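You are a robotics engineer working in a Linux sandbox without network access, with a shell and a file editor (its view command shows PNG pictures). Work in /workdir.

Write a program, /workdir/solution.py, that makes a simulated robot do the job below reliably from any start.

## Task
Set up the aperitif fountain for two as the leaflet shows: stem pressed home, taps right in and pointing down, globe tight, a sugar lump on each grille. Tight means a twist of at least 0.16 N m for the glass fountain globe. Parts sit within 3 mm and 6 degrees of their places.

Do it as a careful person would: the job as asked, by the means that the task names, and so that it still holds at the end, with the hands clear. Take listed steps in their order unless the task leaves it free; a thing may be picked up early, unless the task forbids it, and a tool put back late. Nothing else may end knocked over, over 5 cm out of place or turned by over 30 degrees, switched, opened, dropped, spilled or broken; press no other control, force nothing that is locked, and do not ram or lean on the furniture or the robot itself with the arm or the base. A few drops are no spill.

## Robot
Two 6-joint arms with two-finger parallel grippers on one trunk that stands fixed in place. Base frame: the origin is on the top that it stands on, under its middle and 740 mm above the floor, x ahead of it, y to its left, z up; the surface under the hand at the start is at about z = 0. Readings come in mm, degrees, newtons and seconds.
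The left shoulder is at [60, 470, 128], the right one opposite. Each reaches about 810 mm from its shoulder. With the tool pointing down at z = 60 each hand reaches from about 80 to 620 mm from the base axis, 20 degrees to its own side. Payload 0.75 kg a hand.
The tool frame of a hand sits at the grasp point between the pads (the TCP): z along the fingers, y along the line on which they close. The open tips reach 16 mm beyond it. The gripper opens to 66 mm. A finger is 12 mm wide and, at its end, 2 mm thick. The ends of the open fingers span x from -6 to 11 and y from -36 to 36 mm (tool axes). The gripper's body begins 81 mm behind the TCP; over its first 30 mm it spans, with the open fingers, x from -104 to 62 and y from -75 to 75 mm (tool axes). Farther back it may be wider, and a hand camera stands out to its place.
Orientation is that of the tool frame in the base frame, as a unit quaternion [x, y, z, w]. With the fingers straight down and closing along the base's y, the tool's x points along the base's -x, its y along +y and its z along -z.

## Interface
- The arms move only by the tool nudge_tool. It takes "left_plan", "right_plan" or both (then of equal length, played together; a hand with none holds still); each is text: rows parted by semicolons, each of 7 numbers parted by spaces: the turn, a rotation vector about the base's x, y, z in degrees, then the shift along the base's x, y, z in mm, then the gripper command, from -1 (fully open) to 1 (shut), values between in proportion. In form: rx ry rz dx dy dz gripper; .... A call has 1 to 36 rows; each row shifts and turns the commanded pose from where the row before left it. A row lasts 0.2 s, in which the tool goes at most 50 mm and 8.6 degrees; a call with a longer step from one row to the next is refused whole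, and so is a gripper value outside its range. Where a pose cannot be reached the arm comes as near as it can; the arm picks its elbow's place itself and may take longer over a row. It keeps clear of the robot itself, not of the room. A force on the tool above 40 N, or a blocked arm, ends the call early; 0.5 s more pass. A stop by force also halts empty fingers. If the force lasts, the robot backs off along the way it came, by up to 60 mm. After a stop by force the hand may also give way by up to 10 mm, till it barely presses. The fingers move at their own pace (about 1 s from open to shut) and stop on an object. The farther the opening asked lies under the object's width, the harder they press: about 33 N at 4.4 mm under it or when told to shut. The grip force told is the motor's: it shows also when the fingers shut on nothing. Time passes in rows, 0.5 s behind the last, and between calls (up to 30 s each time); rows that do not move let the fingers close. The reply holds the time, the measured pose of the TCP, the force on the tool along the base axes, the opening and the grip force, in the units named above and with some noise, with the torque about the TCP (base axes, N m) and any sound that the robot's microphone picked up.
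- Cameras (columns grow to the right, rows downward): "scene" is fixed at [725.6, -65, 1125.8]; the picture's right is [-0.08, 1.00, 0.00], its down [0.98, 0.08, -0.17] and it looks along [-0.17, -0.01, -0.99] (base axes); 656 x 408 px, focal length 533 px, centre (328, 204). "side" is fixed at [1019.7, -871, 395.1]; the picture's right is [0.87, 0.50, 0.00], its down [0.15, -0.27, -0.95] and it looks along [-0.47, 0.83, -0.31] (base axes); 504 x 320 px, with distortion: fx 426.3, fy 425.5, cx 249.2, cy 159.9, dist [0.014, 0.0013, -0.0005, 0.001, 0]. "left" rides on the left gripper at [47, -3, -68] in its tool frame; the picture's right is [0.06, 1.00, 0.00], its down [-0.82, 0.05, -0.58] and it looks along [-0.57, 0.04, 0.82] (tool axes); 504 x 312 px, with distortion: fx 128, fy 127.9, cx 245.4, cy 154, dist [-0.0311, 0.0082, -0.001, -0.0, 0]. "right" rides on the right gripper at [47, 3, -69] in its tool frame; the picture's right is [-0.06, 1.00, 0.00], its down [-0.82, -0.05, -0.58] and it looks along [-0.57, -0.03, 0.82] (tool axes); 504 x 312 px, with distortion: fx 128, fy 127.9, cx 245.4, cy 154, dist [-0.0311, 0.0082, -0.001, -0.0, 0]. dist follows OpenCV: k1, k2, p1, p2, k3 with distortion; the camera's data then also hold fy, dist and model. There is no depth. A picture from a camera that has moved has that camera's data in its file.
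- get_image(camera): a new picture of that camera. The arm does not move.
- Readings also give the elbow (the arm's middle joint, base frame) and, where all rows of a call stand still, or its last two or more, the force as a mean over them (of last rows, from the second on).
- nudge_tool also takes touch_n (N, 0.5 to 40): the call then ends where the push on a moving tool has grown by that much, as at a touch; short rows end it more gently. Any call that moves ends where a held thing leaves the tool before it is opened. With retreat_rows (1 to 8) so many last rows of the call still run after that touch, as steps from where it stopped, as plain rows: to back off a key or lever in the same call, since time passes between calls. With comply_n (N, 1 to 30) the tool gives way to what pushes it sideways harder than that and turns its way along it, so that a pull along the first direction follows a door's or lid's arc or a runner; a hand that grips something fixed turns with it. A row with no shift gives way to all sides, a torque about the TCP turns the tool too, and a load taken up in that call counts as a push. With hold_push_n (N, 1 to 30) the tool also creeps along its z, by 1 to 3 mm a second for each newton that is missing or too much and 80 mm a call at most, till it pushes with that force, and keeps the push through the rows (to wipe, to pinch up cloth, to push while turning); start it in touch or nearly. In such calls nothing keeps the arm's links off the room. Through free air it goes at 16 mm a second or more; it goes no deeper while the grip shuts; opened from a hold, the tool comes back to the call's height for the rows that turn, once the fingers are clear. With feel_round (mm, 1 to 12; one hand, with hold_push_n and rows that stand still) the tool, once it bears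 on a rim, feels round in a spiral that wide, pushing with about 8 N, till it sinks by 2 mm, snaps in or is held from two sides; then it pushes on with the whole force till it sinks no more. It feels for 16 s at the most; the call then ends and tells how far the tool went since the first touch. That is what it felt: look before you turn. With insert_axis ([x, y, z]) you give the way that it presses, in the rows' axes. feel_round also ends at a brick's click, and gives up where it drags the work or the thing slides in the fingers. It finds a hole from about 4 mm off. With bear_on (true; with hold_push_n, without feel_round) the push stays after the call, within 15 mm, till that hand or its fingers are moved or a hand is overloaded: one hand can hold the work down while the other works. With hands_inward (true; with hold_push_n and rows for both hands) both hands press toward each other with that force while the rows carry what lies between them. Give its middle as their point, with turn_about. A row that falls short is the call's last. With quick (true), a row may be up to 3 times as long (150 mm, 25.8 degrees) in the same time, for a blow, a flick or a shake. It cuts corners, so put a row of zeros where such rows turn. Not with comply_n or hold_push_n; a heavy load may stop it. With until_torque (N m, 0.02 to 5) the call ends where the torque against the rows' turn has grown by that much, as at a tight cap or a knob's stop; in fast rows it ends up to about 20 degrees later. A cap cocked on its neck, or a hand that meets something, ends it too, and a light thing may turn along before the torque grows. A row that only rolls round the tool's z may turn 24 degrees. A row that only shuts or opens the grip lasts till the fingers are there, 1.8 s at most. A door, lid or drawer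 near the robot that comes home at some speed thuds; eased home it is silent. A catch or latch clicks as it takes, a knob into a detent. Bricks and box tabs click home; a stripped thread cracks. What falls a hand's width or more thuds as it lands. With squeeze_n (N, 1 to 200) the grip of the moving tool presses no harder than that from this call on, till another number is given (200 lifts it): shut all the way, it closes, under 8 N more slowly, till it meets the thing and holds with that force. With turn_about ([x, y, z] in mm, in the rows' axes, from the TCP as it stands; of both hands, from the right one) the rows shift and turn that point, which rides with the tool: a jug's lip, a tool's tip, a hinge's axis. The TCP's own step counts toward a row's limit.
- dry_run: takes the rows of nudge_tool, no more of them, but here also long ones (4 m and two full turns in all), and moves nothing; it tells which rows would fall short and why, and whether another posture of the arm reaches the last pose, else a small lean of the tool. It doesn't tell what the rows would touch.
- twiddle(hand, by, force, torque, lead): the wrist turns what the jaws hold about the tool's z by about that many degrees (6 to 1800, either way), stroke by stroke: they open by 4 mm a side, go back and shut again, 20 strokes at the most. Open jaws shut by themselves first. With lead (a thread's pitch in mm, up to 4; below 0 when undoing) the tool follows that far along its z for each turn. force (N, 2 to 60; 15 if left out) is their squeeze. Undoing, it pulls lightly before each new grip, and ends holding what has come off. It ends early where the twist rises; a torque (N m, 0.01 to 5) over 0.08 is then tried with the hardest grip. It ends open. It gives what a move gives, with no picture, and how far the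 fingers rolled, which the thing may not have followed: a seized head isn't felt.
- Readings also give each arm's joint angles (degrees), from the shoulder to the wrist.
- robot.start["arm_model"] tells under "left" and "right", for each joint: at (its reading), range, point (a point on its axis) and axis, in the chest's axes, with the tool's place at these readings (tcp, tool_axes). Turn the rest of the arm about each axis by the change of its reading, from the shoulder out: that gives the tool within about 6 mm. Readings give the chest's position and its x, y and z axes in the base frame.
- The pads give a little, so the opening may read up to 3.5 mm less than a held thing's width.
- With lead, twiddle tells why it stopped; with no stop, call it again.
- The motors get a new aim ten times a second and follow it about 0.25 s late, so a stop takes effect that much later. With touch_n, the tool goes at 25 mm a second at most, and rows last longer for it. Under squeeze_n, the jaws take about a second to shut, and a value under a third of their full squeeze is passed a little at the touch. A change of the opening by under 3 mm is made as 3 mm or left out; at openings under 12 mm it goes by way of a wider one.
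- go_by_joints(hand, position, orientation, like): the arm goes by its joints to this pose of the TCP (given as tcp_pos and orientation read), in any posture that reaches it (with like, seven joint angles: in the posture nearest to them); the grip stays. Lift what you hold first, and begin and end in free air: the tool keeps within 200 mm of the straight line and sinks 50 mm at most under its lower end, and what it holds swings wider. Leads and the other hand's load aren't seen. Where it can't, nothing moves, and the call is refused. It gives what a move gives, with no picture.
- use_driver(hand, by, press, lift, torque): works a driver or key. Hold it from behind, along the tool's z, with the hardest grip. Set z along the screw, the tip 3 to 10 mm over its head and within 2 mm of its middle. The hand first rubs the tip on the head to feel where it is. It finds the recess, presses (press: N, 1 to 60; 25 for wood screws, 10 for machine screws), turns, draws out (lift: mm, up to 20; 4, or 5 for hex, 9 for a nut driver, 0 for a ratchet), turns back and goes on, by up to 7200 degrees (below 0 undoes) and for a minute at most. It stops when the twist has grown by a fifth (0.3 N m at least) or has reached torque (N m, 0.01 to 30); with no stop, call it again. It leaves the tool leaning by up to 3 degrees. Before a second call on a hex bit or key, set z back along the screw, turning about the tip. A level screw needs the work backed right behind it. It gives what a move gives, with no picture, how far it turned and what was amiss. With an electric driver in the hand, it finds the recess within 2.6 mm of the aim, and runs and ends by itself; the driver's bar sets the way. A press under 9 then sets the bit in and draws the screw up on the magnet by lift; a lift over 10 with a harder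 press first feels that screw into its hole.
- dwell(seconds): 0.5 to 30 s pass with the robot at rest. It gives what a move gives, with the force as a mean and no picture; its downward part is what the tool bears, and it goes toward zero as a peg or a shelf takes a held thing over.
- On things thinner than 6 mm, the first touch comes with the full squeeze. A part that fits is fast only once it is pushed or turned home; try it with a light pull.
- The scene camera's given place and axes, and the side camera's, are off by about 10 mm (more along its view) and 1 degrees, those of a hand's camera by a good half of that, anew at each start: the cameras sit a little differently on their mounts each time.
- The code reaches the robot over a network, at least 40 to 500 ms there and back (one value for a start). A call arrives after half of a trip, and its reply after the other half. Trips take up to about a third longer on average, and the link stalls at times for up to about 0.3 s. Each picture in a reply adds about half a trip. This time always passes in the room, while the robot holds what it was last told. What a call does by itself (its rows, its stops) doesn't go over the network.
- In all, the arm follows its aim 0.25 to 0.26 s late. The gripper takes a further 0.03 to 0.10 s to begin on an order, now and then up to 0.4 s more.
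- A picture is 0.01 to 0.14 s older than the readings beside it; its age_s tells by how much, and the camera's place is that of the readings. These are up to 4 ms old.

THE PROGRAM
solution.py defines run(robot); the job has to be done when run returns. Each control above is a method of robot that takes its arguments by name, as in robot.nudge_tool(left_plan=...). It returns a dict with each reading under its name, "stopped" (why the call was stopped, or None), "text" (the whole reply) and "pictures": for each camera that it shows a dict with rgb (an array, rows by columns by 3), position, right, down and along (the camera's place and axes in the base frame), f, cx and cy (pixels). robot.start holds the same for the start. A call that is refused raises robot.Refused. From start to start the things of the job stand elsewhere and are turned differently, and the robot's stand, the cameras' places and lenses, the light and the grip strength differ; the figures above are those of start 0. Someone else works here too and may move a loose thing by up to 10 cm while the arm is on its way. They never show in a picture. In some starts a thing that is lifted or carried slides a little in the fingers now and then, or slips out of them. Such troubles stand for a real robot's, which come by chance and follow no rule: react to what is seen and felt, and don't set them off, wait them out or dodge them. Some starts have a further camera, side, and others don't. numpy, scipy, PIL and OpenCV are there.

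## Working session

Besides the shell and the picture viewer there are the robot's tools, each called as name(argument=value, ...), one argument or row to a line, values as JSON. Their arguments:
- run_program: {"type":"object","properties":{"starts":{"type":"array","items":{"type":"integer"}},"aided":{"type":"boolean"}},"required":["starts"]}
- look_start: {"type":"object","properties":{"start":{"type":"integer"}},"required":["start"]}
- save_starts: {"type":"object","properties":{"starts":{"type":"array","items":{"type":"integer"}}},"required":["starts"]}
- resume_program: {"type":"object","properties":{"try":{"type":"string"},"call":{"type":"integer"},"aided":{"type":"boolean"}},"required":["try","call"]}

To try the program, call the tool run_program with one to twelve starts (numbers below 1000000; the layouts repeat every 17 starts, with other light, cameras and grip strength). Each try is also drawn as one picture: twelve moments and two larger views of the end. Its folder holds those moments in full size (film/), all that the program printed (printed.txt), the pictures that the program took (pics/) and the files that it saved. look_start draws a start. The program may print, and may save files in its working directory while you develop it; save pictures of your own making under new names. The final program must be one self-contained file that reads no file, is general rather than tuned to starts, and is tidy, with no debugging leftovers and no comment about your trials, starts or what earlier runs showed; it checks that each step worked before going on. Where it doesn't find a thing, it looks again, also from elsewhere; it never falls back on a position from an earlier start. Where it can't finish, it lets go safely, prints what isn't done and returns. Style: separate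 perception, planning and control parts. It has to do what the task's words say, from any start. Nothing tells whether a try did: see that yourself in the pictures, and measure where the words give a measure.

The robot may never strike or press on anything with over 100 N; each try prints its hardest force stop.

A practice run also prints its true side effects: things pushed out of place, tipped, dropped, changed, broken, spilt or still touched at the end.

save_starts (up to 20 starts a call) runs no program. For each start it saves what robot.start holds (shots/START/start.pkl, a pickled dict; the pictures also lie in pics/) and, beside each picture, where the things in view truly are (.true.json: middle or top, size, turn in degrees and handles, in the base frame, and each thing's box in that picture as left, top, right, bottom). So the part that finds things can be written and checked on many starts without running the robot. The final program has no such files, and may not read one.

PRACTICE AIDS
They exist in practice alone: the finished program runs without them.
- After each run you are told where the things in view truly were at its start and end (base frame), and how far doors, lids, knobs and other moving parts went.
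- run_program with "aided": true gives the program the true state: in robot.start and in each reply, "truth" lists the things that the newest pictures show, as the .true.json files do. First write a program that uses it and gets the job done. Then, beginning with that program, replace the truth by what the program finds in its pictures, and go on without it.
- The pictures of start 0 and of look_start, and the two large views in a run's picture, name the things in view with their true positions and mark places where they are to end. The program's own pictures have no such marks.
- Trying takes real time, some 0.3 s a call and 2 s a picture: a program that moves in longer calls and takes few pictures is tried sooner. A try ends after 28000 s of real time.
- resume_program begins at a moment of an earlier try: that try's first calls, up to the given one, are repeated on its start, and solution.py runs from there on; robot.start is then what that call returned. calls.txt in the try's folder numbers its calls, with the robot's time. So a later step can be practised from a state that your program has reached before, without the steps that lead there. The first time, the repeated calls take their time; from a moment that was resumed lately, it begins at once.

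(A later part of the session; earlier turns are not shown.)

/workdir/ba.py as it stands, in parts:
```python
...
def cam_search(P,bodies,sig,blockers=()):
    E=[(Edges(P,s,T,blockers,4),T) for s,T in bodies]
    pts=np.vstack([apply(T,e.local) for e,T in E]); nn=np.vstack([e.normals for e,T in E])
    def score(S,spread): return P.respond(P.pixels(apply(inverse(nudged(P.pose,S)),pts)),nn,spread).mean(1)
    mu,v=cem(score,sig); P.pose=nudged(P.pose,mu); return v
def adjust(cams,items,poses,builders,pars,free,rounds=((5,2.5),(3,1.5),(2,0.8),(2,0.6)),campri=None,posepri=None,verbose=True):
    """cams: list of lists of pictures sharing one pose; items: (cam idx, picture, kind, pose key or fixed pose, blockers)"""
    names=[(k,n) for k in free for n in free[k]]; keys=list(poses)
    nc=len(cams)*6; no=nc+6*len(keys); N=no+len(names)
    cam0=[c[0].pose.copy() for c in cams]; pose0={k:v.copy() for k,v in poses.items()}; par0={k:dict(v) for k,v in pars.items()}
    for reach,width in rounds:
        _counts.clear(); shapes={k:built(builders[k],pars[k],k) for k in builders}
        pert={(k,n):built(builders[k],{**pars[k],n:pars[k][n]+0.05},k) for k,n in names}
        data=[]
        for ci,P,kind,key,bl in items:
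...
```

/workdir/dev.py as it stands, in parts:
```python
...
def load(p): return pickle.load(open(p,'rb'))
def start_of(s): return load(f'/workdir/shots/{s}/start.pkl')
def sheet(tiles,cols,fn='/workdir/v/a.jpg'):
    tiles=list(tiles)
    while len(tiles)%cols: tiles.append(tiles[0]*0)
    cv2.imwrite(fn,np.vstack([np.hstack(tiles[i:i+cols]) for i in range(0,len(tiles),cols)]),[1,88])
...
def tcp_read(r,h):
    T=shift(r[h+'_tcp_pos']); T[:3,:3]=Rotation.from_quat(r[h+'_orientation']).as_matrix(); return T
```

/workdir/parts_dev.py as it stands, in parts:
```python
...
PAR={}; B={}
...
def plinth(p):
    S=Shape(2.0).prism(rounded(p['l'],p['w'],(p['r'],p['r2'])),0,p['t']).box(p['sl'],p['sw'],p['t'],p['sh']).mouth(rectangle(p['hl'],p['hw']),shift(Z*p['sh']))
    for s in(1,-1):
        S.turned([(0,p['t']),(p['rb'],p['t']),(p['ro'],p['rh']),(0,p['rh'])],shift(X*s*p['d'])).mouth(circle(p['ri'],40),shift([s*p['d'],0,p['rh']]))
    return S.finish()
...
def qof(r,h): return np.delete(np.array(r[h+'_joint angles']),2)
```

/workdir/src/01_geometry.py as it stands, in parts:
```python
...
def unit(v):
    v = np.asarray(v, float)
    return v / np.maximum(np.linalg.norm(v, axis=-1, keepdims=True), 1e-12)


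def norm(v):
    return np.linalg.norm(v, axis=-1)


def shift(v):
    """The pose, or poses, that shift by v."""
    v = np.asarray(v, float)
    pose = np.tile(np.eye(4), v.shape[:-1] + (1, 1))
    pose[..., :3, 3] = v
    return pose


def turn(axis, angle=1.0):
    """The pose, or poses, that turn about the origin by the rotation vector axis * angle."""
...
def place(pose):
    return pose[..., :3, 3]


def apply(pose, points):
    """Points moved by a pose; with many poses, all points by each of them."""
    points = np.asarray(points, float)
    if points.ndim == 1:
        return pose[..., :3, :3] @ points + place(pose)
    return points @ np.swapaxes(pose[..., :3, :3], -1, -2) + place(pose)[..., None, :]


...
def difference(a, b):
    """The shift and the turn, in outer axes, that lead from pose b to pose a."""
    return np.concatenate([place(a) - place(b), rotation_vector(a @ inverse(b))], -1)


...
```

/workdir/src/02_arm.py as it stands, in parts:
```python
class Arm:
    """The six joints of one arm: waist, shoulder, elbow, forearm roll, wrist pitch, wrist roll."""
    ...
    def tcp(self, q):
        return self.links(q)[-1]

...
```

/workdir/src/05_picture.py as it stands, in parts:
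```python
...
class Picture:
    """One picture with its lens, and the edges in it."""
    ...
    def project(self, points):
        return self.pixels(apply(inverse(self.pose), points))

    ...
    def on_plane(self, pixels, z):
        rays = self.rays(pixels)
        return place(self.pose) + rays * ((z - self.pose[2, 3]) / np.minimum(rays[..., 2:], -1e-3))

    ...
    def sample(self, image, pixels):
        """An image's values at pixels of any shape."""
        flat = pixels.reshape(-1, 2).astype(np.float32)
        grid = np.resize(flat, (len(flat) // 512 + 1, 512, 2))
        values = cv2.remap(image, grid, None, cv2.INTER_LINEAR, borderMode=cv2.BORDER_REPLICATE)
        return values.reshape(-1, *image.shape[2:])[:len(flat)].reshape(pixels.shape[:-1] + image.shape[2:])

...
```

```bash
cd /workdir; cat > t1.py <<'E'
exec(open('/workdir/parts_dev.py').read())
L=load('/workdir/runs/004_start3/log.pkl'); arm=Arm(start_of(3),'left')
off=np.array([-0.56,0.19,0.09,1.75,-3.59,-3.32]); b=np.array([-11.95,1.79,2.04]); prev=None
for i,e in enumerate(L[:54]):
    if e['cam']!='left' or 'qcmd' not in e: continue
    q=qof(e['r'],'left'); R=tcp_read(e['r'],'left'); C=arm.tcp(e['qcmd']); T=shift(b)@arm.tcp(q+off)
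    print(i,difference(R,C),difference(T,R)[:3], np.sign(e['qcmd']-prev).astype(int) if prev is not None else '',e['qcmd']-q); prev=e['qcmd']
E
python3 t1.py; sed -n 1,40p runs/004_start3/printed.txt; cat runs/006_start16/printed.txt | head -70
```

```text
2 [-0.8   4.15 -0.17  1.25  2.05  0.08] [-2.95 -6.84  1.15]  [ 0.35 -4.39  8.52 -0.6  -6.3  -1.41]
3 [-1.03  4.1  -8.98  1.98  2.61  0.24] [-5.62 -8.18 -1.02] [ 1 -1  1 -1 -1  1] [ 0.44 -3.24  4.72 -0.93 -4.35  1.03]
4 [-1.12  2.32  4.65 -0.14  0.84 -0.71] [ 1.18 -2.08  4.6 ] [-1 -1  1  1 -1  1] [ 0.38  0.18  0.48 -0.54 -1.69  0.52]
5 [ 0.13  2.64  6.13 -0.7  -0.05 -0.28] [-2.96 -1.17  8.  ] [ 1 -1  1 -1 -1  1] [ 0.49  0.95 -0.4  -3.12 -0.22  3.42]
6 [-0.93  2.1   5.83 -0.76 -0.4  -0.14] [-5.3  -7.52  1.63] [ 1  1 -1 -1  1  1] [ 0.13  1.44 -1.45 -0.2   0.8   0.3 ]
7 [ 1.02  1.83 13.53 -0.45 -1.02 -0.06] [-6.97 -6.84 -6.83] [ 1  1 -1 -1  1  1] [-0.04  1.59 -0.72  0.72 -0.11  0.11]
8 [-2.59  0.28 -1.    1.4  -0.33 -0.12] [-5.27 -8.28 -0.64] [-1 -1 -1  1 -1  1] [-0.56 -0.64  0.95  1.06 -1.29 -0.17]
9 [ 0.16  0.67  4.76 -0.57  0.28 -0.26] [3.54 7.16 0.14] [-1 -1  1  1 -1 -1] [ 0.24  0.08  0.54 -0.04 -1.   -0.43]
10 [-0.67  2.22  7.09  0.58 -0.85 -0.05] [-1.54 -4.75  0.71] [ 1  1 -1 -1  1  1] [-0.18  0.92 -0.16  0.93 -0.29 -0.08]
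13 [-1.02  0.56  6.77 -0.07 -0.8  -0.26] [-12.39  -3.52  -9.62] [ 1 -1  1 -1 -1  1] [-0.19  0.83 -0.38  0.47 -0.35  0.02]
14 [-2.1   1.59  4.07  1.04 -0.15 -0.74] [ 0.17 -3.09  0.24] [-1  1 -1  1  1  1] [-0.19  0.4   0.51  0.87 -0.96 -0.48]
17 [ 0.93  1.24  2.45 -0.63  0.81 -0.72] [2.44 4.09 3.46] [-1 -1  1  1 -1 -1] [ 0.18 -1.66  3.46 -0.23 -2.37 -1.39]
20 [ -1.85   4.07 -20.08  -0.41   2.47  -0.99] [ 0.68 11.48  3.1 ] [ 1 -1  1  1 -1  1] [ 0.82 -2.54  0.92 -0.31 -2.09  0.74]
23 [-1.85  3.94 -2.08 -0.71  1.03 -0.52] [-0.92 -0.2   4.19] [ 1  1 -1 -1  1  1] [ 0.73 -0.08 -0.18 -1.66 -0.78  1.83]
26 [ 1.19  0.88  4.66 -0.34 -0.51 -0.57] [-5.71 -5.08 -1.36] [ 1 -1  1 -1 -1  1] [ 0.24  0.64 -0.3  -0.15  0.71  0.55]
29 [ 0.67  1.17  4.91 -0.61 -0.24 -0.9 ] [-2.93 16.37 -1.4 ] [-1 -1  1  1  1 -1] [ 0.43 -0.21  1.19  0.79 -1.71 -0.69]
32 [-0.09  3.24  3.33 -0.88  0.49  0.14] [1.36 5.15 1.82] [ 1  1 -1 -1  1  1] [ 0.54 -0.76  1.77 -0.7  -1.57 -0.57]
33 [ 0.66  2.54  5.71  0.64 -0.6   0.29] [0.47 1.94 0.73] [ 1 -1  1 -1 -1  1] [ 0.02  0.68 -0.06  0.49  0.11 -0.24]
36 [ 0.63  1.31  4.68  0.34 -0.41 -0.37] [-5.29 -1.31 -9.05] [ 1  1  1 -1  1  1] [ 0.06  0.5  -0.26  0.52  0.12  0.11]
39 [ 1.09  1.8   5.52 -0.48  0.12 -0.85] [ 0.47 10.52  4.03] [-1 -1  1  1 -1 -1] [ 0.65 -0.01  1.04 -0.09 -2.01  0.49]
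40 [-1.33  2.57  2.79 -0.27  1.65  0.12] [ 0.3  -1.56  0.47] [ 1  1 -1 -1  1  1] [ 0.53 -0.75  1.83 -0.64 -2.56  0.37]
41 [ 0.92  2.32  5.37 -0.33 -0.46 -0.41] [-7.94 -4.7   3.1 ] [ 1 -1  1 -1 -1  1] [ 0.51  0.74 -0.19 -1.2   0.6   1.71]
44 [-2.77  3.18 -1.33  0.48 -0.11 -0.88] [-3.53 -3.86 -0.81] [ 1  1 -1  1  1  1] [ 0.11  0.82 -1.76  0.64  1.07  0.4 ]
45 [1.35 2.06 7.57 0.71 0.71 0.3 ] [-3.92 -5.83 -5.55] [ 1 -1  1  1  1 -1] [ 0.27 -0.27  1.63  0.18 -2.26  0.27]
46 [ 1.93  1.72  6.52 -0.32  0.68 -0.71] [ 2.94  3.66 -0.09] [-1 -1  1  1 -1  1] [ 0.38 -0.19  1.65  0.55 -2.17 -0.73]
47 [-1.25  2.15  1.89  0.09  1.5   0.02] [-1.39 -3.15 -4.18] [ 1  1 -1 -1  1  1] [ 0.3  -0.47  0.61 -0.26 -1.54 -0.38]
48 [-0.86 -0.68 -2.06 -1.05  0.92 -0.83] [-0.79 12.57 -1.27] [-1 -1  1  1 -1  1] [ 0.46 -1.13  0.47  0.12 -1.62  0.33]
49 [ 0.35  1.06  4.76 -0.92 -0.3   0.25] [-1.88 -4.39 -3.39] [ 1  1 -1 -1  1  1] [ 0.5   0.65  0.02 -0.6  -0.13  0.53]
52 [ 0.23  1.85 -2.32  0.84  0.52 -0.2 ] [-11.54  -7.26  -2.81] [ 1 -1  1 -1 -1  1] [ 0.25 -0.37  0.08 -0.26 -0.24  0.96]
53 [-2.13  0.64  2.18  0.83  0.07 -1.29] [-5.36 -5.33 -6.91] [-1  1 -1  1  1  1] [-0.55  0.39 -0.56  0.94 -0.14  0.56]
left qmove to [344. 470. 286.] err [ 2.3 -1.6  1.4] [-0.7  0.8 -0.3] dq [-0.2  1.1 -1.3  0.8  1.1 -0.5] F [4.8, -0.4, 2.3]
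True
right qmove to [ 344. -470.  286.] err [ 3.4 -0.1  0.3] [-0.6  0.4 -0. ] dq [ 0.5  0.9 -0.9 -0.7  0.3  0.4] F [2.8, -0.9, 1.7]
True
left qmove to [469.  53.  77.] err [-0.9  4.2  0.3] [1.2 2.1 0.1] dq [-0.4  4.4 -8.5  0.6  6.3  1.4] F [-3.6, 2.8, 0.6]
left qmove to [420.  16.  86.] err [-1.1  4.2 -8.5] [2.  2.6 0.2] dq [-0.4  3.2 -4.7  0.9  4.3 -1. ] F [-3.6, 6.1, -1.2]
left qmove to [445.  35.  79.] err [-1.3  2.5  5. ] [-0.1  0.8 -0.7] dq [-0.4 -0.2 -0.5  0.5  1.7 -0.5] F [0.4, -0.4, 0.7]
left qmove to [423.  70.  85.] err [-0.1  2.9  6.4] [-0.7 -0.1 -0.3] dq [-0.5 -0.9  0.4  3.1  0.2 -3.4] F [-0.4, 0.8, 1.8]
left qmove to [421.  43.  75.] err [-1.   2.3  6.2] [-0.8 -0.4 -0.1] dq [-0.1 -1.4  1.4  0.2 -0.8 -0.3] F [1.5, -1.2, 1.6]
left qmove to [410.  29.  89.] err [ 1.   1.9 14. ] [-0.5 -1.  -0.1] dq [ 0.  -1.6  0.7 -0.7  0.1 -0.1] F [-0.1, -0.4, 0.6]
left qmove to [431.  31.  83.] err [-2.7  0.4 -0.5] [ 1.4 -0.3 -0.1] dq [ 0.6  0.6 -1.  -1.1  1.3  0.2] F [-4.7, 6.8, -1.1]
left qmove to [519. 243. 105.] err [-0.1  0.7  5.1] [-0.6  0.3 -0.3] dq [-0.2 -0.1 -0.5  0.   1.   0.4] F [-0.1, 0.3, 0.8]
left qmove to [506. 224. 126.] err [-0.9  2.3  7.5] [ 0.6 -0.8 -0.1] dq [ 0.2 -0.9  0.2 -0.9  0.3  0.1] F [1.1, -0.7, 1.8]
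left qmove to [437. 183. 112.] err [-1.2  0.8  7. ] [-0.1 -0.8 -0.3] dq [ 0.2 -0.8  0.4 -0.5  0.3 -0. ] F [-0.5, -1.1, 1.9]
left qmove to [515. 245.  93.] err [-2.2  1.6  4.5] [ 1.  -0.1 -0.7] dq [ 0.2 -0.4 -0.5 -0.9  1.   0.5] F [2.0, -0.9, 0.4]
left qmove to [633. 301.  73.] err [0.8 1.2 2.9] [-0.6  0.8 -0.7] dq [-0.2  1.7 -3.5  0.2  2.4  1.4] F [-0.6, 0.0, 0.3]
left qmove to [625. 289.  71.] err [ -2.1   4.1 -19.7] [-0.4  2.5 -1. ] dq [-0.8  2.5 -0.9  0.3  2.1 -0.7] F [6.3, 0.3, -0.8]
left qmove to [627. 270.  73.] err [-2.   4.  -1.7] [-0.7  1.  -0.5] dq [-0.7  0.1  0.2  1.7  0.8 -1.8] F [-6.6, 2.5, -0.7]
left qmove to [628. 295.  73.] err [1. 1. 5.] [-0.3 -0.5 -0.6] dq [-0.2 -0.6  0.3  0.2 -0.7 -0.5] F [-0.3, 0.2, 1.2]
left qmove to [590. 468.  68.] err [0.4 1.1 5.2] [-0.6 -0.2 -0.9] dq [-0.4  0.2 -1.2 -0.8  1.7  0.7] F [0.5, 0.0, 1.0]
left qmove to [621. 462.  61.] err [-0.2  3.2  3.8] [-0.9  0.5  0.1] dq [-0.5  0.8 -1.8  0.7  1.6  0.6] F [1.3, 1.3, 1.5]
left qmove to [590. 489.  51.] err [0.5 2.5 6.1] [ 0.6 -0.6  0.3] dq [-0.  -0.7  0.1 -0.5 -0.1  0.2] F [1.8, 0.2, 2.0]
left qmove to [583. 440.  71.] err [0.5 1.4 5.1] [ 0.3 -0.4 -0.4] dq [-0.1 -0.5  0.3 -0.5 -0.1 -0.1] F [1.7, -0.4, 1.3]
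left qmove to [576. 324.  73.] err [0.8 1.8 5.8] [-0.5  0.1 -0.9] dq [-0.7  0.  -1.   0.1  2.  -0.5] F [1.2, -0.1, 0.7]
left qmove to [572. 296.  66.] err [-1.5  2.6  3.2] [-0.3  1.7  0.1] dq [-0.5  0.8 -1.8  0.6  2.6 -0.4] F [-2.1, 0.4, -0.2]
left qmove to [584. 334.  73.] err [0.6 2.4 5.6] [-0.3 -0.5 -0.4] dq [-0.5 -0.7  0.2  1.2 -0.6 -1.7] F [0.7, 0.4, 1.1]
left qmove to [589. 345.  71.] err [-3.   3.3 -1. ] [ 0.5 -0.1 -0.9] dq [-0.1 -0.8  1.8 -0.6 -1.1 -0.4] F [-5.0, 2.8, -1.1]
left qmove to [398. 280.  94.] err [1.1 2.2 7.9] [0.7 0.7 0.3] dq [-0.3  0.3 -1.6 -0.2  2.3 -0.3] F [1.2, -1.1, 2.2]
left qmove to [405. 319.  85.] err [1.6 1.7 6.7] [-0.3  0.7 -0.7] dq [-0.4  0.2 -1.7 -0.5  2.2  0.7] F [-0.4, 0.3, 1.2]
left qmove to [437. 312. 100.] err [-1.5  2.2  2.3] [0.1 1.5 0. ] dq [-0.3  0.5 -0.6  0.3  1.5  0.4] F [-6.2, 0.8, 0.6]
left qmove to [402. 362.  94.] err [-1.2 -0.7 -2. ] [-1.   0.9 -0.8] dq [-0.5  1.1 -0.5 -0.1  1.6 -0.3] F [2.9, 0.0, -2.0]
left qmove to [424. 311.  90.] err [0.1 1.2 5.1] [-0.9 -0.3  0.3] dq [-0.5 -0.6 -0.   0.6  0.1 -0.5] F [-0.1, 0.9, 0.0]
left qmove to [387. 312. 109.] err [-0.   2.1 -2.2] [ 0.8  0.5 -0.2] dq [-0.2  0.4 -0.1  0.3  0.2 -1. ] F [2.6, -2.7, -0.7]
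left qmove to [412. 286.  88.] err [-2.3  0.8  2.5] [ 0.8  0.1 -1.3] dq [ 0.5 -0.4  0.6 -0.9  0.1 -0.6] F [-4.1, 3.2, -0.2]
left qmove to [344. 470. 286.] err [ 3.7 -1.   0.8] [-0.7  0.7  0.1] dq [-0.3  1.3 -1.3  0.7  0.8 -0.1] F [2.6, -1.2, 2.0]
right qmove to [449.   2.  92.] err [-1.4 -2.9 -4. ] [-0.1  1.  -0.1] dq [-0.3  0.   0.9  0.5  0.1 -0.3] F [-4.4, -4.6, 0.2]
right qmove to [433.  22.  87.] err [-1.  -2.  -1.5] [0.1 0.5 0.3] dq [-0.2 -0.4  1.1  0.5 -0.4 -0.6] F [-2.7, -4.6, -0.9]
right qmove to [429.  17.  91.] err [ -0.9  -2.9 -23.2] [-2.4  0.8 -0.2] dq [ 0.2  2.2  0.  -1.8  0.4  1.4] F [4.0, 3.7, -0.1]
stopped stopped in row 26 (right hand): the arm was blocked (upper arm on something outside); the commanded pose is now the measured one
stopped stopped in row 4 (right hand): the arm was blocked (upper arm on something outside); the commanded pose is now the measured one
left qmove to [344. 470. 286.] err [ 5.  -1.1  1.1] [-0.7  0.8 -0.1] dq [-0.3  1.5 -1.6  0.8  0.9 -0.2] F [3.4, 0.1, 2.4]
right qmove to [ 344. -470.  286.] err [ 2.2 -0.6 -0.4] [-0.6  1.1 -0.3] dq [ 0.4  1.2 -1.  -0.7  1.   0.5] F [3.6, -0.2, 2.5]
right qmove to [534. -16. 136.] err [-3.8 -3.1 -5.3] [-0.9  0.5 -0.9] dq [ 0.3 -0.3  1.2 -1.6  0.1  1.9] F [-3.9, -3.8, -0.1]
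right move to [534. -16.  86.] err [-2.1  0.1  3.1] [-0.1 -0.4 -0.6] q [43.9 39.5 65.9  0.1 34.5 -0.8] F [0.5, 0.8, 1.6]
right move to [534. -16.  21.] err [ 5.3  2.1 24.8] [ 0.9 -3.1  0.1] q [43.6 43.1 69.3 -0.5 24.8 -1.6] F [1.7, 1.0, 12.7]
0.0 22.8
right move to [520. -17.  21.] err [14.2  3.  28.8] [ 2.2 -4.1 -1.2] q [ 42.8  41.6  72.    9.5  22.4 -15.1] F [16.8, 12.7, 12.8]
[([532.0, -16.0, 19.0], -169.0)] [-0.18, -0.08, 0.17]
right move to [506. -18.  21.] err [11.   3.  21.8] [ 2.1 -3.  -1.4] q [ 42.4  40.3  75.4  21.1  22.9 -30.2] F [8.7, 5.3, 12.7]
[([532.0, -17.0, 19.0], -169.0)] [0.12, -0.27, 0.01]
right move to [492. -19.  21.] err [13.9  1.3 23.9] [ 2.1 -3.6 -1.7] q [ 41.7  38.8  77.9  30.4  24.1 -44.1] F [9.5, 4.4, 13.6]
[([532.0, -17.0, 19.0], -169.0)] [0.08, -0.34, -0.08]
right move to [478. -20.  21.] err [18.4  0.9 25.3] [ 2.5 -3.6 -2.6] q [ 41.   37.9  79.4  37.3  26.2 -54.8] F [16.2, 11.1, 12.0]
[([531.0, -17.0, 19.0], -169.0)] [0.07, -0.37, -0.11]
right move to [464. -21.  21.] err [23.2 -1.4 27.9] [ 2.8 -4.  -3.1] q [ 40.2  36.9  80.8  42.9  28.9 -64.9] F [18.2, 10.0, 11.1]
[([523.0, -21.0, 19.0], -167.0)] [-0.07, -0.2, -0.01]
right move to [450. -22.  21.] err [26.6 -3.2 29.9] [ 3.  -4.1 -3.6] q [ 39.6  36.1  81.8  46.4  32.4 -72.7] F [18.2, 9.0, 13.7]
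[([514.0, -24.0, 19.0], -166.0)] [0.08, -0.38, -0.09]
right move to [436. -23.  21.] err [29.5 -4.2 31.7] [ 3.2 -4.4 -3.8] q [ 39.1  35.5  82.4  48.4  36.1 -79.3] F [19.8, 4.5, 17.3]
[([505.0, -26.0, 19.0], -165.0)] [-0.06, -0.42, -0.1]
right move to [422. -24.  21.] err [33.8 -4.8 33.3] [ 3.3 -4.9 -4.5] q [ 38.8  35.1  82.7  49.4  39.3 -84.6] F [23.2, 6.3, 17.6]
[([497.0, -28.0, 19.0], -164.0)] [-0.06, -0.5, -0.04]
right move to [422. -54. 121.] err [ -4.8   0.3 -24.5] [-1.2  1.7 -0.3] q [ 38.4  27.6  84.7  41.6  51.9 -75.5] F [-0.3, 0.3, -2.2]
```

```bash
cd /workdir; cat > t1.py <<'E'
exec(open('/workdir/parts_dev.py').read())
SB=B['board'](PAR['board']); SP=plinth(PAR['plinth'])
g=np.stack(np.meshgrid(np.arange(-160,160,0.5),np.arange(-150,150,0.5)),-1); acc={}
def flat(t): return shift(np.array(t['centre'])*[1,1,0])@turn(Z,t['yaw'])
for s in range(17):
    P=Picture('scene',start_of(s)['pictures']['scene']); th=json.load(open(f'shots/{s}/pics/000_scene.true.json'))['things']
    bs={t['name']:flat(t) for t in th if 'board' in t['name']}
    if s<4: print([(t['name'],t['size'],t['yaw']) for t in th if 'board' in t['name']])
    if len(bs)<2: continue
    cam_search(P,[(SB,T) for T in bs.values()],[10,10,15,1,1,1])
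    items=[(0,P,'board',k,[]) for k in bs]
    adjust([[P]],items,bs,{'board':B['board']},PAR,{},posepri={k:[1,1,.01,.01,.01,.5] for k in bs},verbose=False)
    for k,T in bs.items():
        acc.setdefault(k,[]).append(P.sample(P.rgb,P.project(apply(T,np.concatenate([g,g[...,:1]*0+20],-1).reshape(-1,3))).reshape(g.shape)))
t=[]
for k,a in acc.items():
    im=np.clip(np.median(a,0)*1.6,0,255)[...,::-1].astype(np.uint8).copy(); cv2.putText(im,k,(4,16),0,0.6,(0,0,255),2)
    for x in range(-150,151,10): cv2.line(im,(int((x+160)*2),590),(int((x+160)*2),600-(20 if x%50==0 else 0)),(0,0,255)); cv2.line(im,(10,int((x+150)*2)),(20 if x%50==0 else 0,int((x+150)*2)),(0,0,255))
    t.append(im)
sheet(t,2)
E
python3 t1.py
```

```text
[('board with fountain globe', [290.0, 270.0, 30.0], 80.0), ('board with fountain stem', [290.0, 270.0, 30.0], 88.0)]
[('board with fountain stem', [290.0, 270.0, 30.0], 82.0), ('board with fountain globe', [290.0, 270.0, 30.0], 91.0)]
[('board with fountain globe', [290.0, 270.0, 30.0], 90.0)]
[('board with fountain stem', [290.0, 270.0, 30.0], 87.0)]
```

View /workdir/v/a.jpg

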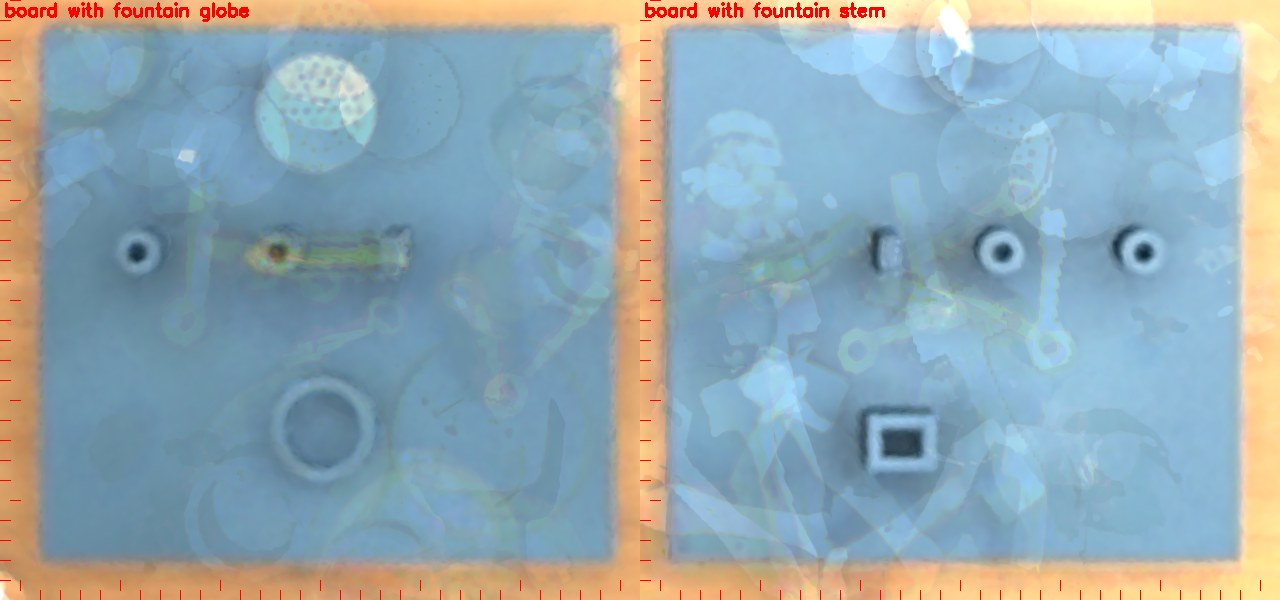

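```bash
cd /workdir; cat > t1.py <<'E'
exec(open('/workdir/parts_dev.py').read())
def tones(P):
    v,u=np.mgrid[:P.size[1]:4,:P.size[0]:4]; w=P.on_plane(np.stack([u,v],-1),0.)
    c=P.smooth[::4,::4][(w[...,0]>280)&(w[...,0]<700)&(np.abs(w[...,1])<620)]
    warm=(c[:,0]-c[:,2])/(c.sum(1)+1)*3; ok=c.max(1)>60
    wood=np.median(c[ok&(warm>0.3)],0); blue=np.median(c[ok&(warm<-0.2)],0)
    n=unit(np.cross(wood,blue)); n*=np.sign(n[1])
    co=P.smooth@np.linalg.inv(np.array([wood,blue,n*norm(wood)]))
    tot=co[...,0]+co[...,1]*norm(blue)/norm(wood)+0.08
    print(wood,blue)
    return (co[...,0]-co[...,1]*norm(blue)/norm(wood))/tot,co[...,2]/tot,tot
t=[]
L=load('/workdir/runs/004_start3/log.pkl')
Ps=[Picture('scene',start_of(s)['pictures']['scene']) for s in(1,4,13)]+[Picture('left',L[i]['pic']) for i in(9,10,49)]
for P in Ps:
    a,b,l=tones(P); f=lambda m:cv2.resize(np.clip(m,0,255).astype(np.uint8),(640,400))
    t+=[f(P.rgb[...,::-1]),cv2.applyColorMap(f(128+a*100),cv2.COLORMAP_TURBO),cv2.applyColorMap(f(128+b*1000),cv2.COLORMAP_TURBO)]
sheet(t,3)
E
python3 t1.py
```

```text
[175.09 135.59  92.94] [ 82.09 110.85 128.69]
[161.02 118.2   78.34] [ 72.52  92.03 103.47]
[203.75 166.89 131.62] [100.24 138.11 173.17]
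[166.37 134.35  92.07] [ 85.49 112.52 130.23]
[207.12 159.59 114.14] [100.86 131.93 151.15]
[205.88 159.06 110.58] [100.68 130.67 149.17]
```

View /workdir/v/a.jpg

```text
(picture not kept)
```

```bash
cd /workdir
cat src/01_geometry.py src/02_arm.py > solution.py; cat >> solution.py <<'E'
import pickle
np.set_printoptions(precision=2,suppress=True,linewidth=200)
def run(robot):
    log=[]
    for h in ('left',):
        arm=Arm(robot.start,h); st={}
        def read(r):
            T=shift(r[h+'_tcp_pos']); T[:3,:3]=Rotation.from_quat(r[h+'_orientation']).as_matrix()
            return np.delete(r[h+'_joint angles'],2),T
        def go(q):
            T=arm.tcp(q); r=robot.go_by_joints(hand=h,position=place(T).tolist(),orientation=Rotation.from_matrix(T[:3,:3]).as_quat().tolist(),like=np.insert(q,2,0).tolist())
            st['q']=np.array(q,float); log.append(('go',st['q'],r)); print('go',q,q-read(r)[0],r['t']); return r
        def mv(q,n=2,tag=''):
            ps=arm.tcp(np.linspace(st['q'],q,n+1)); d=difference(ps[1:],ps[:-1])
            r=robot.nudge_tool(**{h+'_plan':'; '.join(' '.join('%.3f'%x for x in np.r_[a[3:],a[:3],-1]) for a in d)})
            st['q']=np.array(q,float); log.append((tag,st['q'],r)); return q-read(r)[0]
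        for q0 in ([0,-10,100,0,80,0],[5,35,50,30,50,20],[15,20,85,-40,60,-60]):
            q0=np.array(q0,float); r=go(q0)
            if q0[0]==0:
                print(r['text']); print(robot.dry_run(left_plan='0 0 0 0 0 10 -1')['text']); print(robot.dry_run(left_plan='0 0 0 900 0 10 -1')['text'])
            for k in range(2):
                for s in (1,-1): print('all',s,mv(q0+s*np.array([3,2,-2,3,3,3]),3,'all'))
            for j in range(6):
                out=[]
                for a in (3,2.7,2.4,2.1,1.8,1.5,1.2,0.9,0.6,0.3,0,-0.3,-0.6,-3,-2.4,-1.8,-1.2,-0.6,0):
                    if j not in(1,2) and a in(0.9,0.3,-0.3,-0.6): continue
                    e=mv(q0+np.eye(6)[j]*a,2 if abs(a)==3 else 1,'j%d'%j); out.append(e[j])
                print(j,np.array(out))
            r=robot.dwell(seconds=3); print('dwell',st['q']-read(r)[0],e)
    pickle.dump(log,open('log.pkl','wb'))
E
```

```text
(no output)
```

run_program(
  starts=[2],
)

```text
start 2: the program ran to its end; ended at 372 s after 302 calls; force stops 0; side effects: none; picture: runs/008_start2/film.png
truly, at the start (base frame, mm): marble fountain plinth middle [533.0, -24.0, 19.0], turned -144.0 degrees; aperitif glass middle [542.0, -211.0, 49.0], turned 144.0 degrees; sugar grille middle [641.0, -307.0, 16.0], turned -99.0 degrees; sugar lump middle [580.0, -426.0, 14.0], turned 151.0 degrees; brass fountain tap middle [557.0, -352.0, 18.0], turned 135.0 degrees; black tap key middle [493.0, -433.0, 23.0], turned -171.0 degrees; aperitif glass middle [605.0, 466.0, 46.0], turned -137.0 degrees; sugar grille middle [605.0, 276.0, 16.0], turned 3.0 degrees; sugar lump middle [607.0, 390.0, 14.0], turned 90.0 degrees; brass fountain tap middle [462.0, 368.0, 18.0], turned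 -58.0 degrees; black tap key middle [660.0, 359.0, 15.0], turned 16.0 degrees; fountain stem middle [361.0, 328.0, 19.0], turned -93.0 degrees; glass fountain globe middle [412.0, -268.0, 60.0], turned 82.0 degrees; aperitif fountain leaflet middle [167.0, -105.0, 133.0], turned 88.0 degrees; board with fountain globe middle [537.0, -311.0, 15.0], turned 90.0 degrees
truly, at the end (base frame, mm): marble fountain plinth middle [533.0, -24.0, 19.0], turned -144.0 degrees; aperitif glass middle [542.0, -211.0, 49.0], turned 144.0 degrees; sugar grille middle [641.0, -307.0, 16.0], turned -99.0 degrees; sugar lump middle [580.0, -426.0, 14.0], turned 151.0 degrees; brass fountain tap middle [557.0, -352.0, 18.0], turned 135.0 degrees; black tap key middle [493.0, -433.0, 23.0], turned -171.0 degrees; aperitif glass middle [605.0, 466.0, 46.0], turned -137.0 degrees; sugar grille middle [605.0, 276.0, 16.0], turned 3.0 degrees; sugar lump middle [607.0, 390.0, 14.0], turned 90.0 degrees; brass fountain tap middle [462.0, 368.0, 18.0], turned -58.0 degrees; black tap key middle [660.0, 359.0, 15.0], turned 16.0 degrees; fountain stem middle [361.0, 328.0, 19.0], turned -93.0 degrees; glass fountain globe middle [412.0, -268.0, 60.0], turned 82.0 degrees; board with fountain stem middle [512.0, 305.0, 15.0], turned 90.0 degrees; aperitif fountain leaflet middle [167.0, -105.0, 133.0], turned 88.0 degrees; board with fountain globe middle [537.0, -311.0, 15.0], turned 90.0 degrees
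 [0.0, 1.0, 0.0], [0.0, 0.0, 1.0]]
every row is in reach
left hand would fall short: row 1 (row 1: the arm is stretched; short by 685.0 mm and 0.0 degrees; no clear posture reaches the last pose from here)
all 1 [ 0.   0.  -0.8  0.2  0.2  0.1]
all -1 [-0.3 -1.9  0.3 -0.5 -0.4  0. ]
all 1 [ 0.   0.3 -1.1  0.4  0.5 -0.1]
all -1 [-0.2 -1.8  0.2 -0.4 -0.6  0. ]
0 [ 0.3 -0.1 -0.2 -0.3 -0.2 -0.3 -0.2 -0.3 -0.3 -0.4  0.   0.1  0.1  0.1]
1 [ 0.2 -0.2 -0.5 -0.8 -1.1 -1.4 -1.7 -1.9 -2.  -2.  -2.1 -2.  -1.8 -1.6 -1.  -0.4  0.   0.1  0.2]
2 [ 0.1 -0.4 -0.7 -0.9 -1.  -0.6 -0.8 -0.8 -1.  -0.8 -0.8 -0.6 -0.8 -0.8 -0.2 -0.1  0.   0.  -0.1]
3 [ 0.2 -0.1  0.  -0.3 -0.2 -0.1 -0.3 -0.1 -0.2 -0.2  0.1  0.4  0.1  0.5]
4 [ 0.2 -0.3 -0.6 -0.4 -0.3 -0.6 -0.2 -0.3 -0.4 -0.4  0.2  0.2  0.2  0.3]
5 [ 0.3  0.  -0.3 -0.2 -0.2 -0.2 -0.4 -0.4  0.  -0.3  0.3  0.1  0.3  0.2]
dwell [-0.1 -0.5 -0.3  0.  -0.1  0.1] [-0.1 -0.5 -0.4  0.  -0.1  0.2]
go [ 5. 35. 50. 30. 50. 20.] [ 0.1 -0.5 -0.4  0.7 -1.   0.1] 125.1
all 1 [ 0.  -0.3 -0.8  0.6 -0.1 -0.3]
all -1 [ 0.  -2.8 -0.3 -0.6 -0.4  0. ]
all 1 [ 0.2 -0.6 -0.4  0.3 -0.1  0.3]
all -1 [ 0.  -3.5  0.6  0.1 -0.9 -0.4]
0 [ 0.3  0.  -0.1 -0.1  0.  -0.2 -0.1 -0.2 -0.1 -0.1  0.2  0.2  0.1  0.1]
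1 [-0.4 -0.8 -1.1 -1.4 -1.7 -2.  -2.3 -2.5 -2.8 -3.1 -2.8 -3.  -2.9 -2.9 -2.2 -1.6 -1.  -0.4 -0.2]
2 [-0.4 -0.9 -1.1 -0.6 -0.5 -0.6 -0.3 -0.3 -0.5 -0.2 -0.6 -0.9 -0.3 -0.1  0.5  0.3  0.5  0.5  0.4]
3 [ 0.4  0.   0.  -0.3 -0.3 -0.4 -0.5 -0.4 -0.5 -0.5  0.1  0.1  0.4  0.5]
4 [-0.1 -0.6 -0.4 -0.1 -0.2 -0.4 -0.4 -0.2 -0.3 -0.2  0.5  0.3  0.1  0.2]
5 [ 0.1 -0.2 -0.1 -0.3 -0.2 -0.4  0.   0.1  0.5 -0.5  0.1  0.5  0.6  0.2]
dwell [ 0.1 -1.2 -0.3  0.  -0.2  0.2] [ 0.1 -1.2 -0.4  0.  -0.2  0.2]
go [ 15.  20.  85. -40.  60. -60.] [ 0.2 -2.5 -0.1 -0.4  0.4 -0.3] 249.8
all 1 [-0.1 -0.5 -0.8  0.2 -0.1  0.2]
all -1 [-0.3 -2.5  0.1 -0.4 -0.4 -0.4]
all 1 [ 0.2 -0.1 -0.6  0.   0.1  0.3]
all -1 [-0.2 -2.5  0.4 -0.7 -0.6  0. ]
0 [ 0.3 -0.1 -0.2 -0.1 -0.1 -0.1 -0.3 -0.2 -0.3 -0.3  0.1  0.1  0.1  0. ]
1 [-0.2 -0.7 -1.  -1.3 -1.6 -1.8 -2.1 -2.4 -2.7 -2.8 -2.9 -2.8 -2.7 -2.5 -1.9 -1.3 -0.7 -0.1  0. ]
2 [ 0.1 -0.3 -0.6 -0.6 -0.7 -0.6 -0.7 -0.5 -0.8 -0.8 -0.8 -0.7 -0.6 -0.7  0.  -0.3 -0.2  0.4  0.4]
3 [ 0.1 -0.3  0.  -0.4 -0.2 -0.5 -0.4 -0.6 -0.5 -0.6 -0.1 -0.2  0.   0. ]
4 [-0.2 -0.5 -0.5 -0.4 -0.1 -0.4 -0.2 -0.2 -0.3 -0.3  0.3  0.3  0.1  0.6]
5 [ 0.2 -0.1  0.  -0.2 -0.1 -0.4 -0.1 -0.2 -0.1 -0.3  0.3  0.3  0.4  0.3]
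dwell [ 0.  -0.9 -0.5 -0.3  0.1  0.2] [ 0.  -0.9 -0.4 -0.4  0.1  0.3]
```

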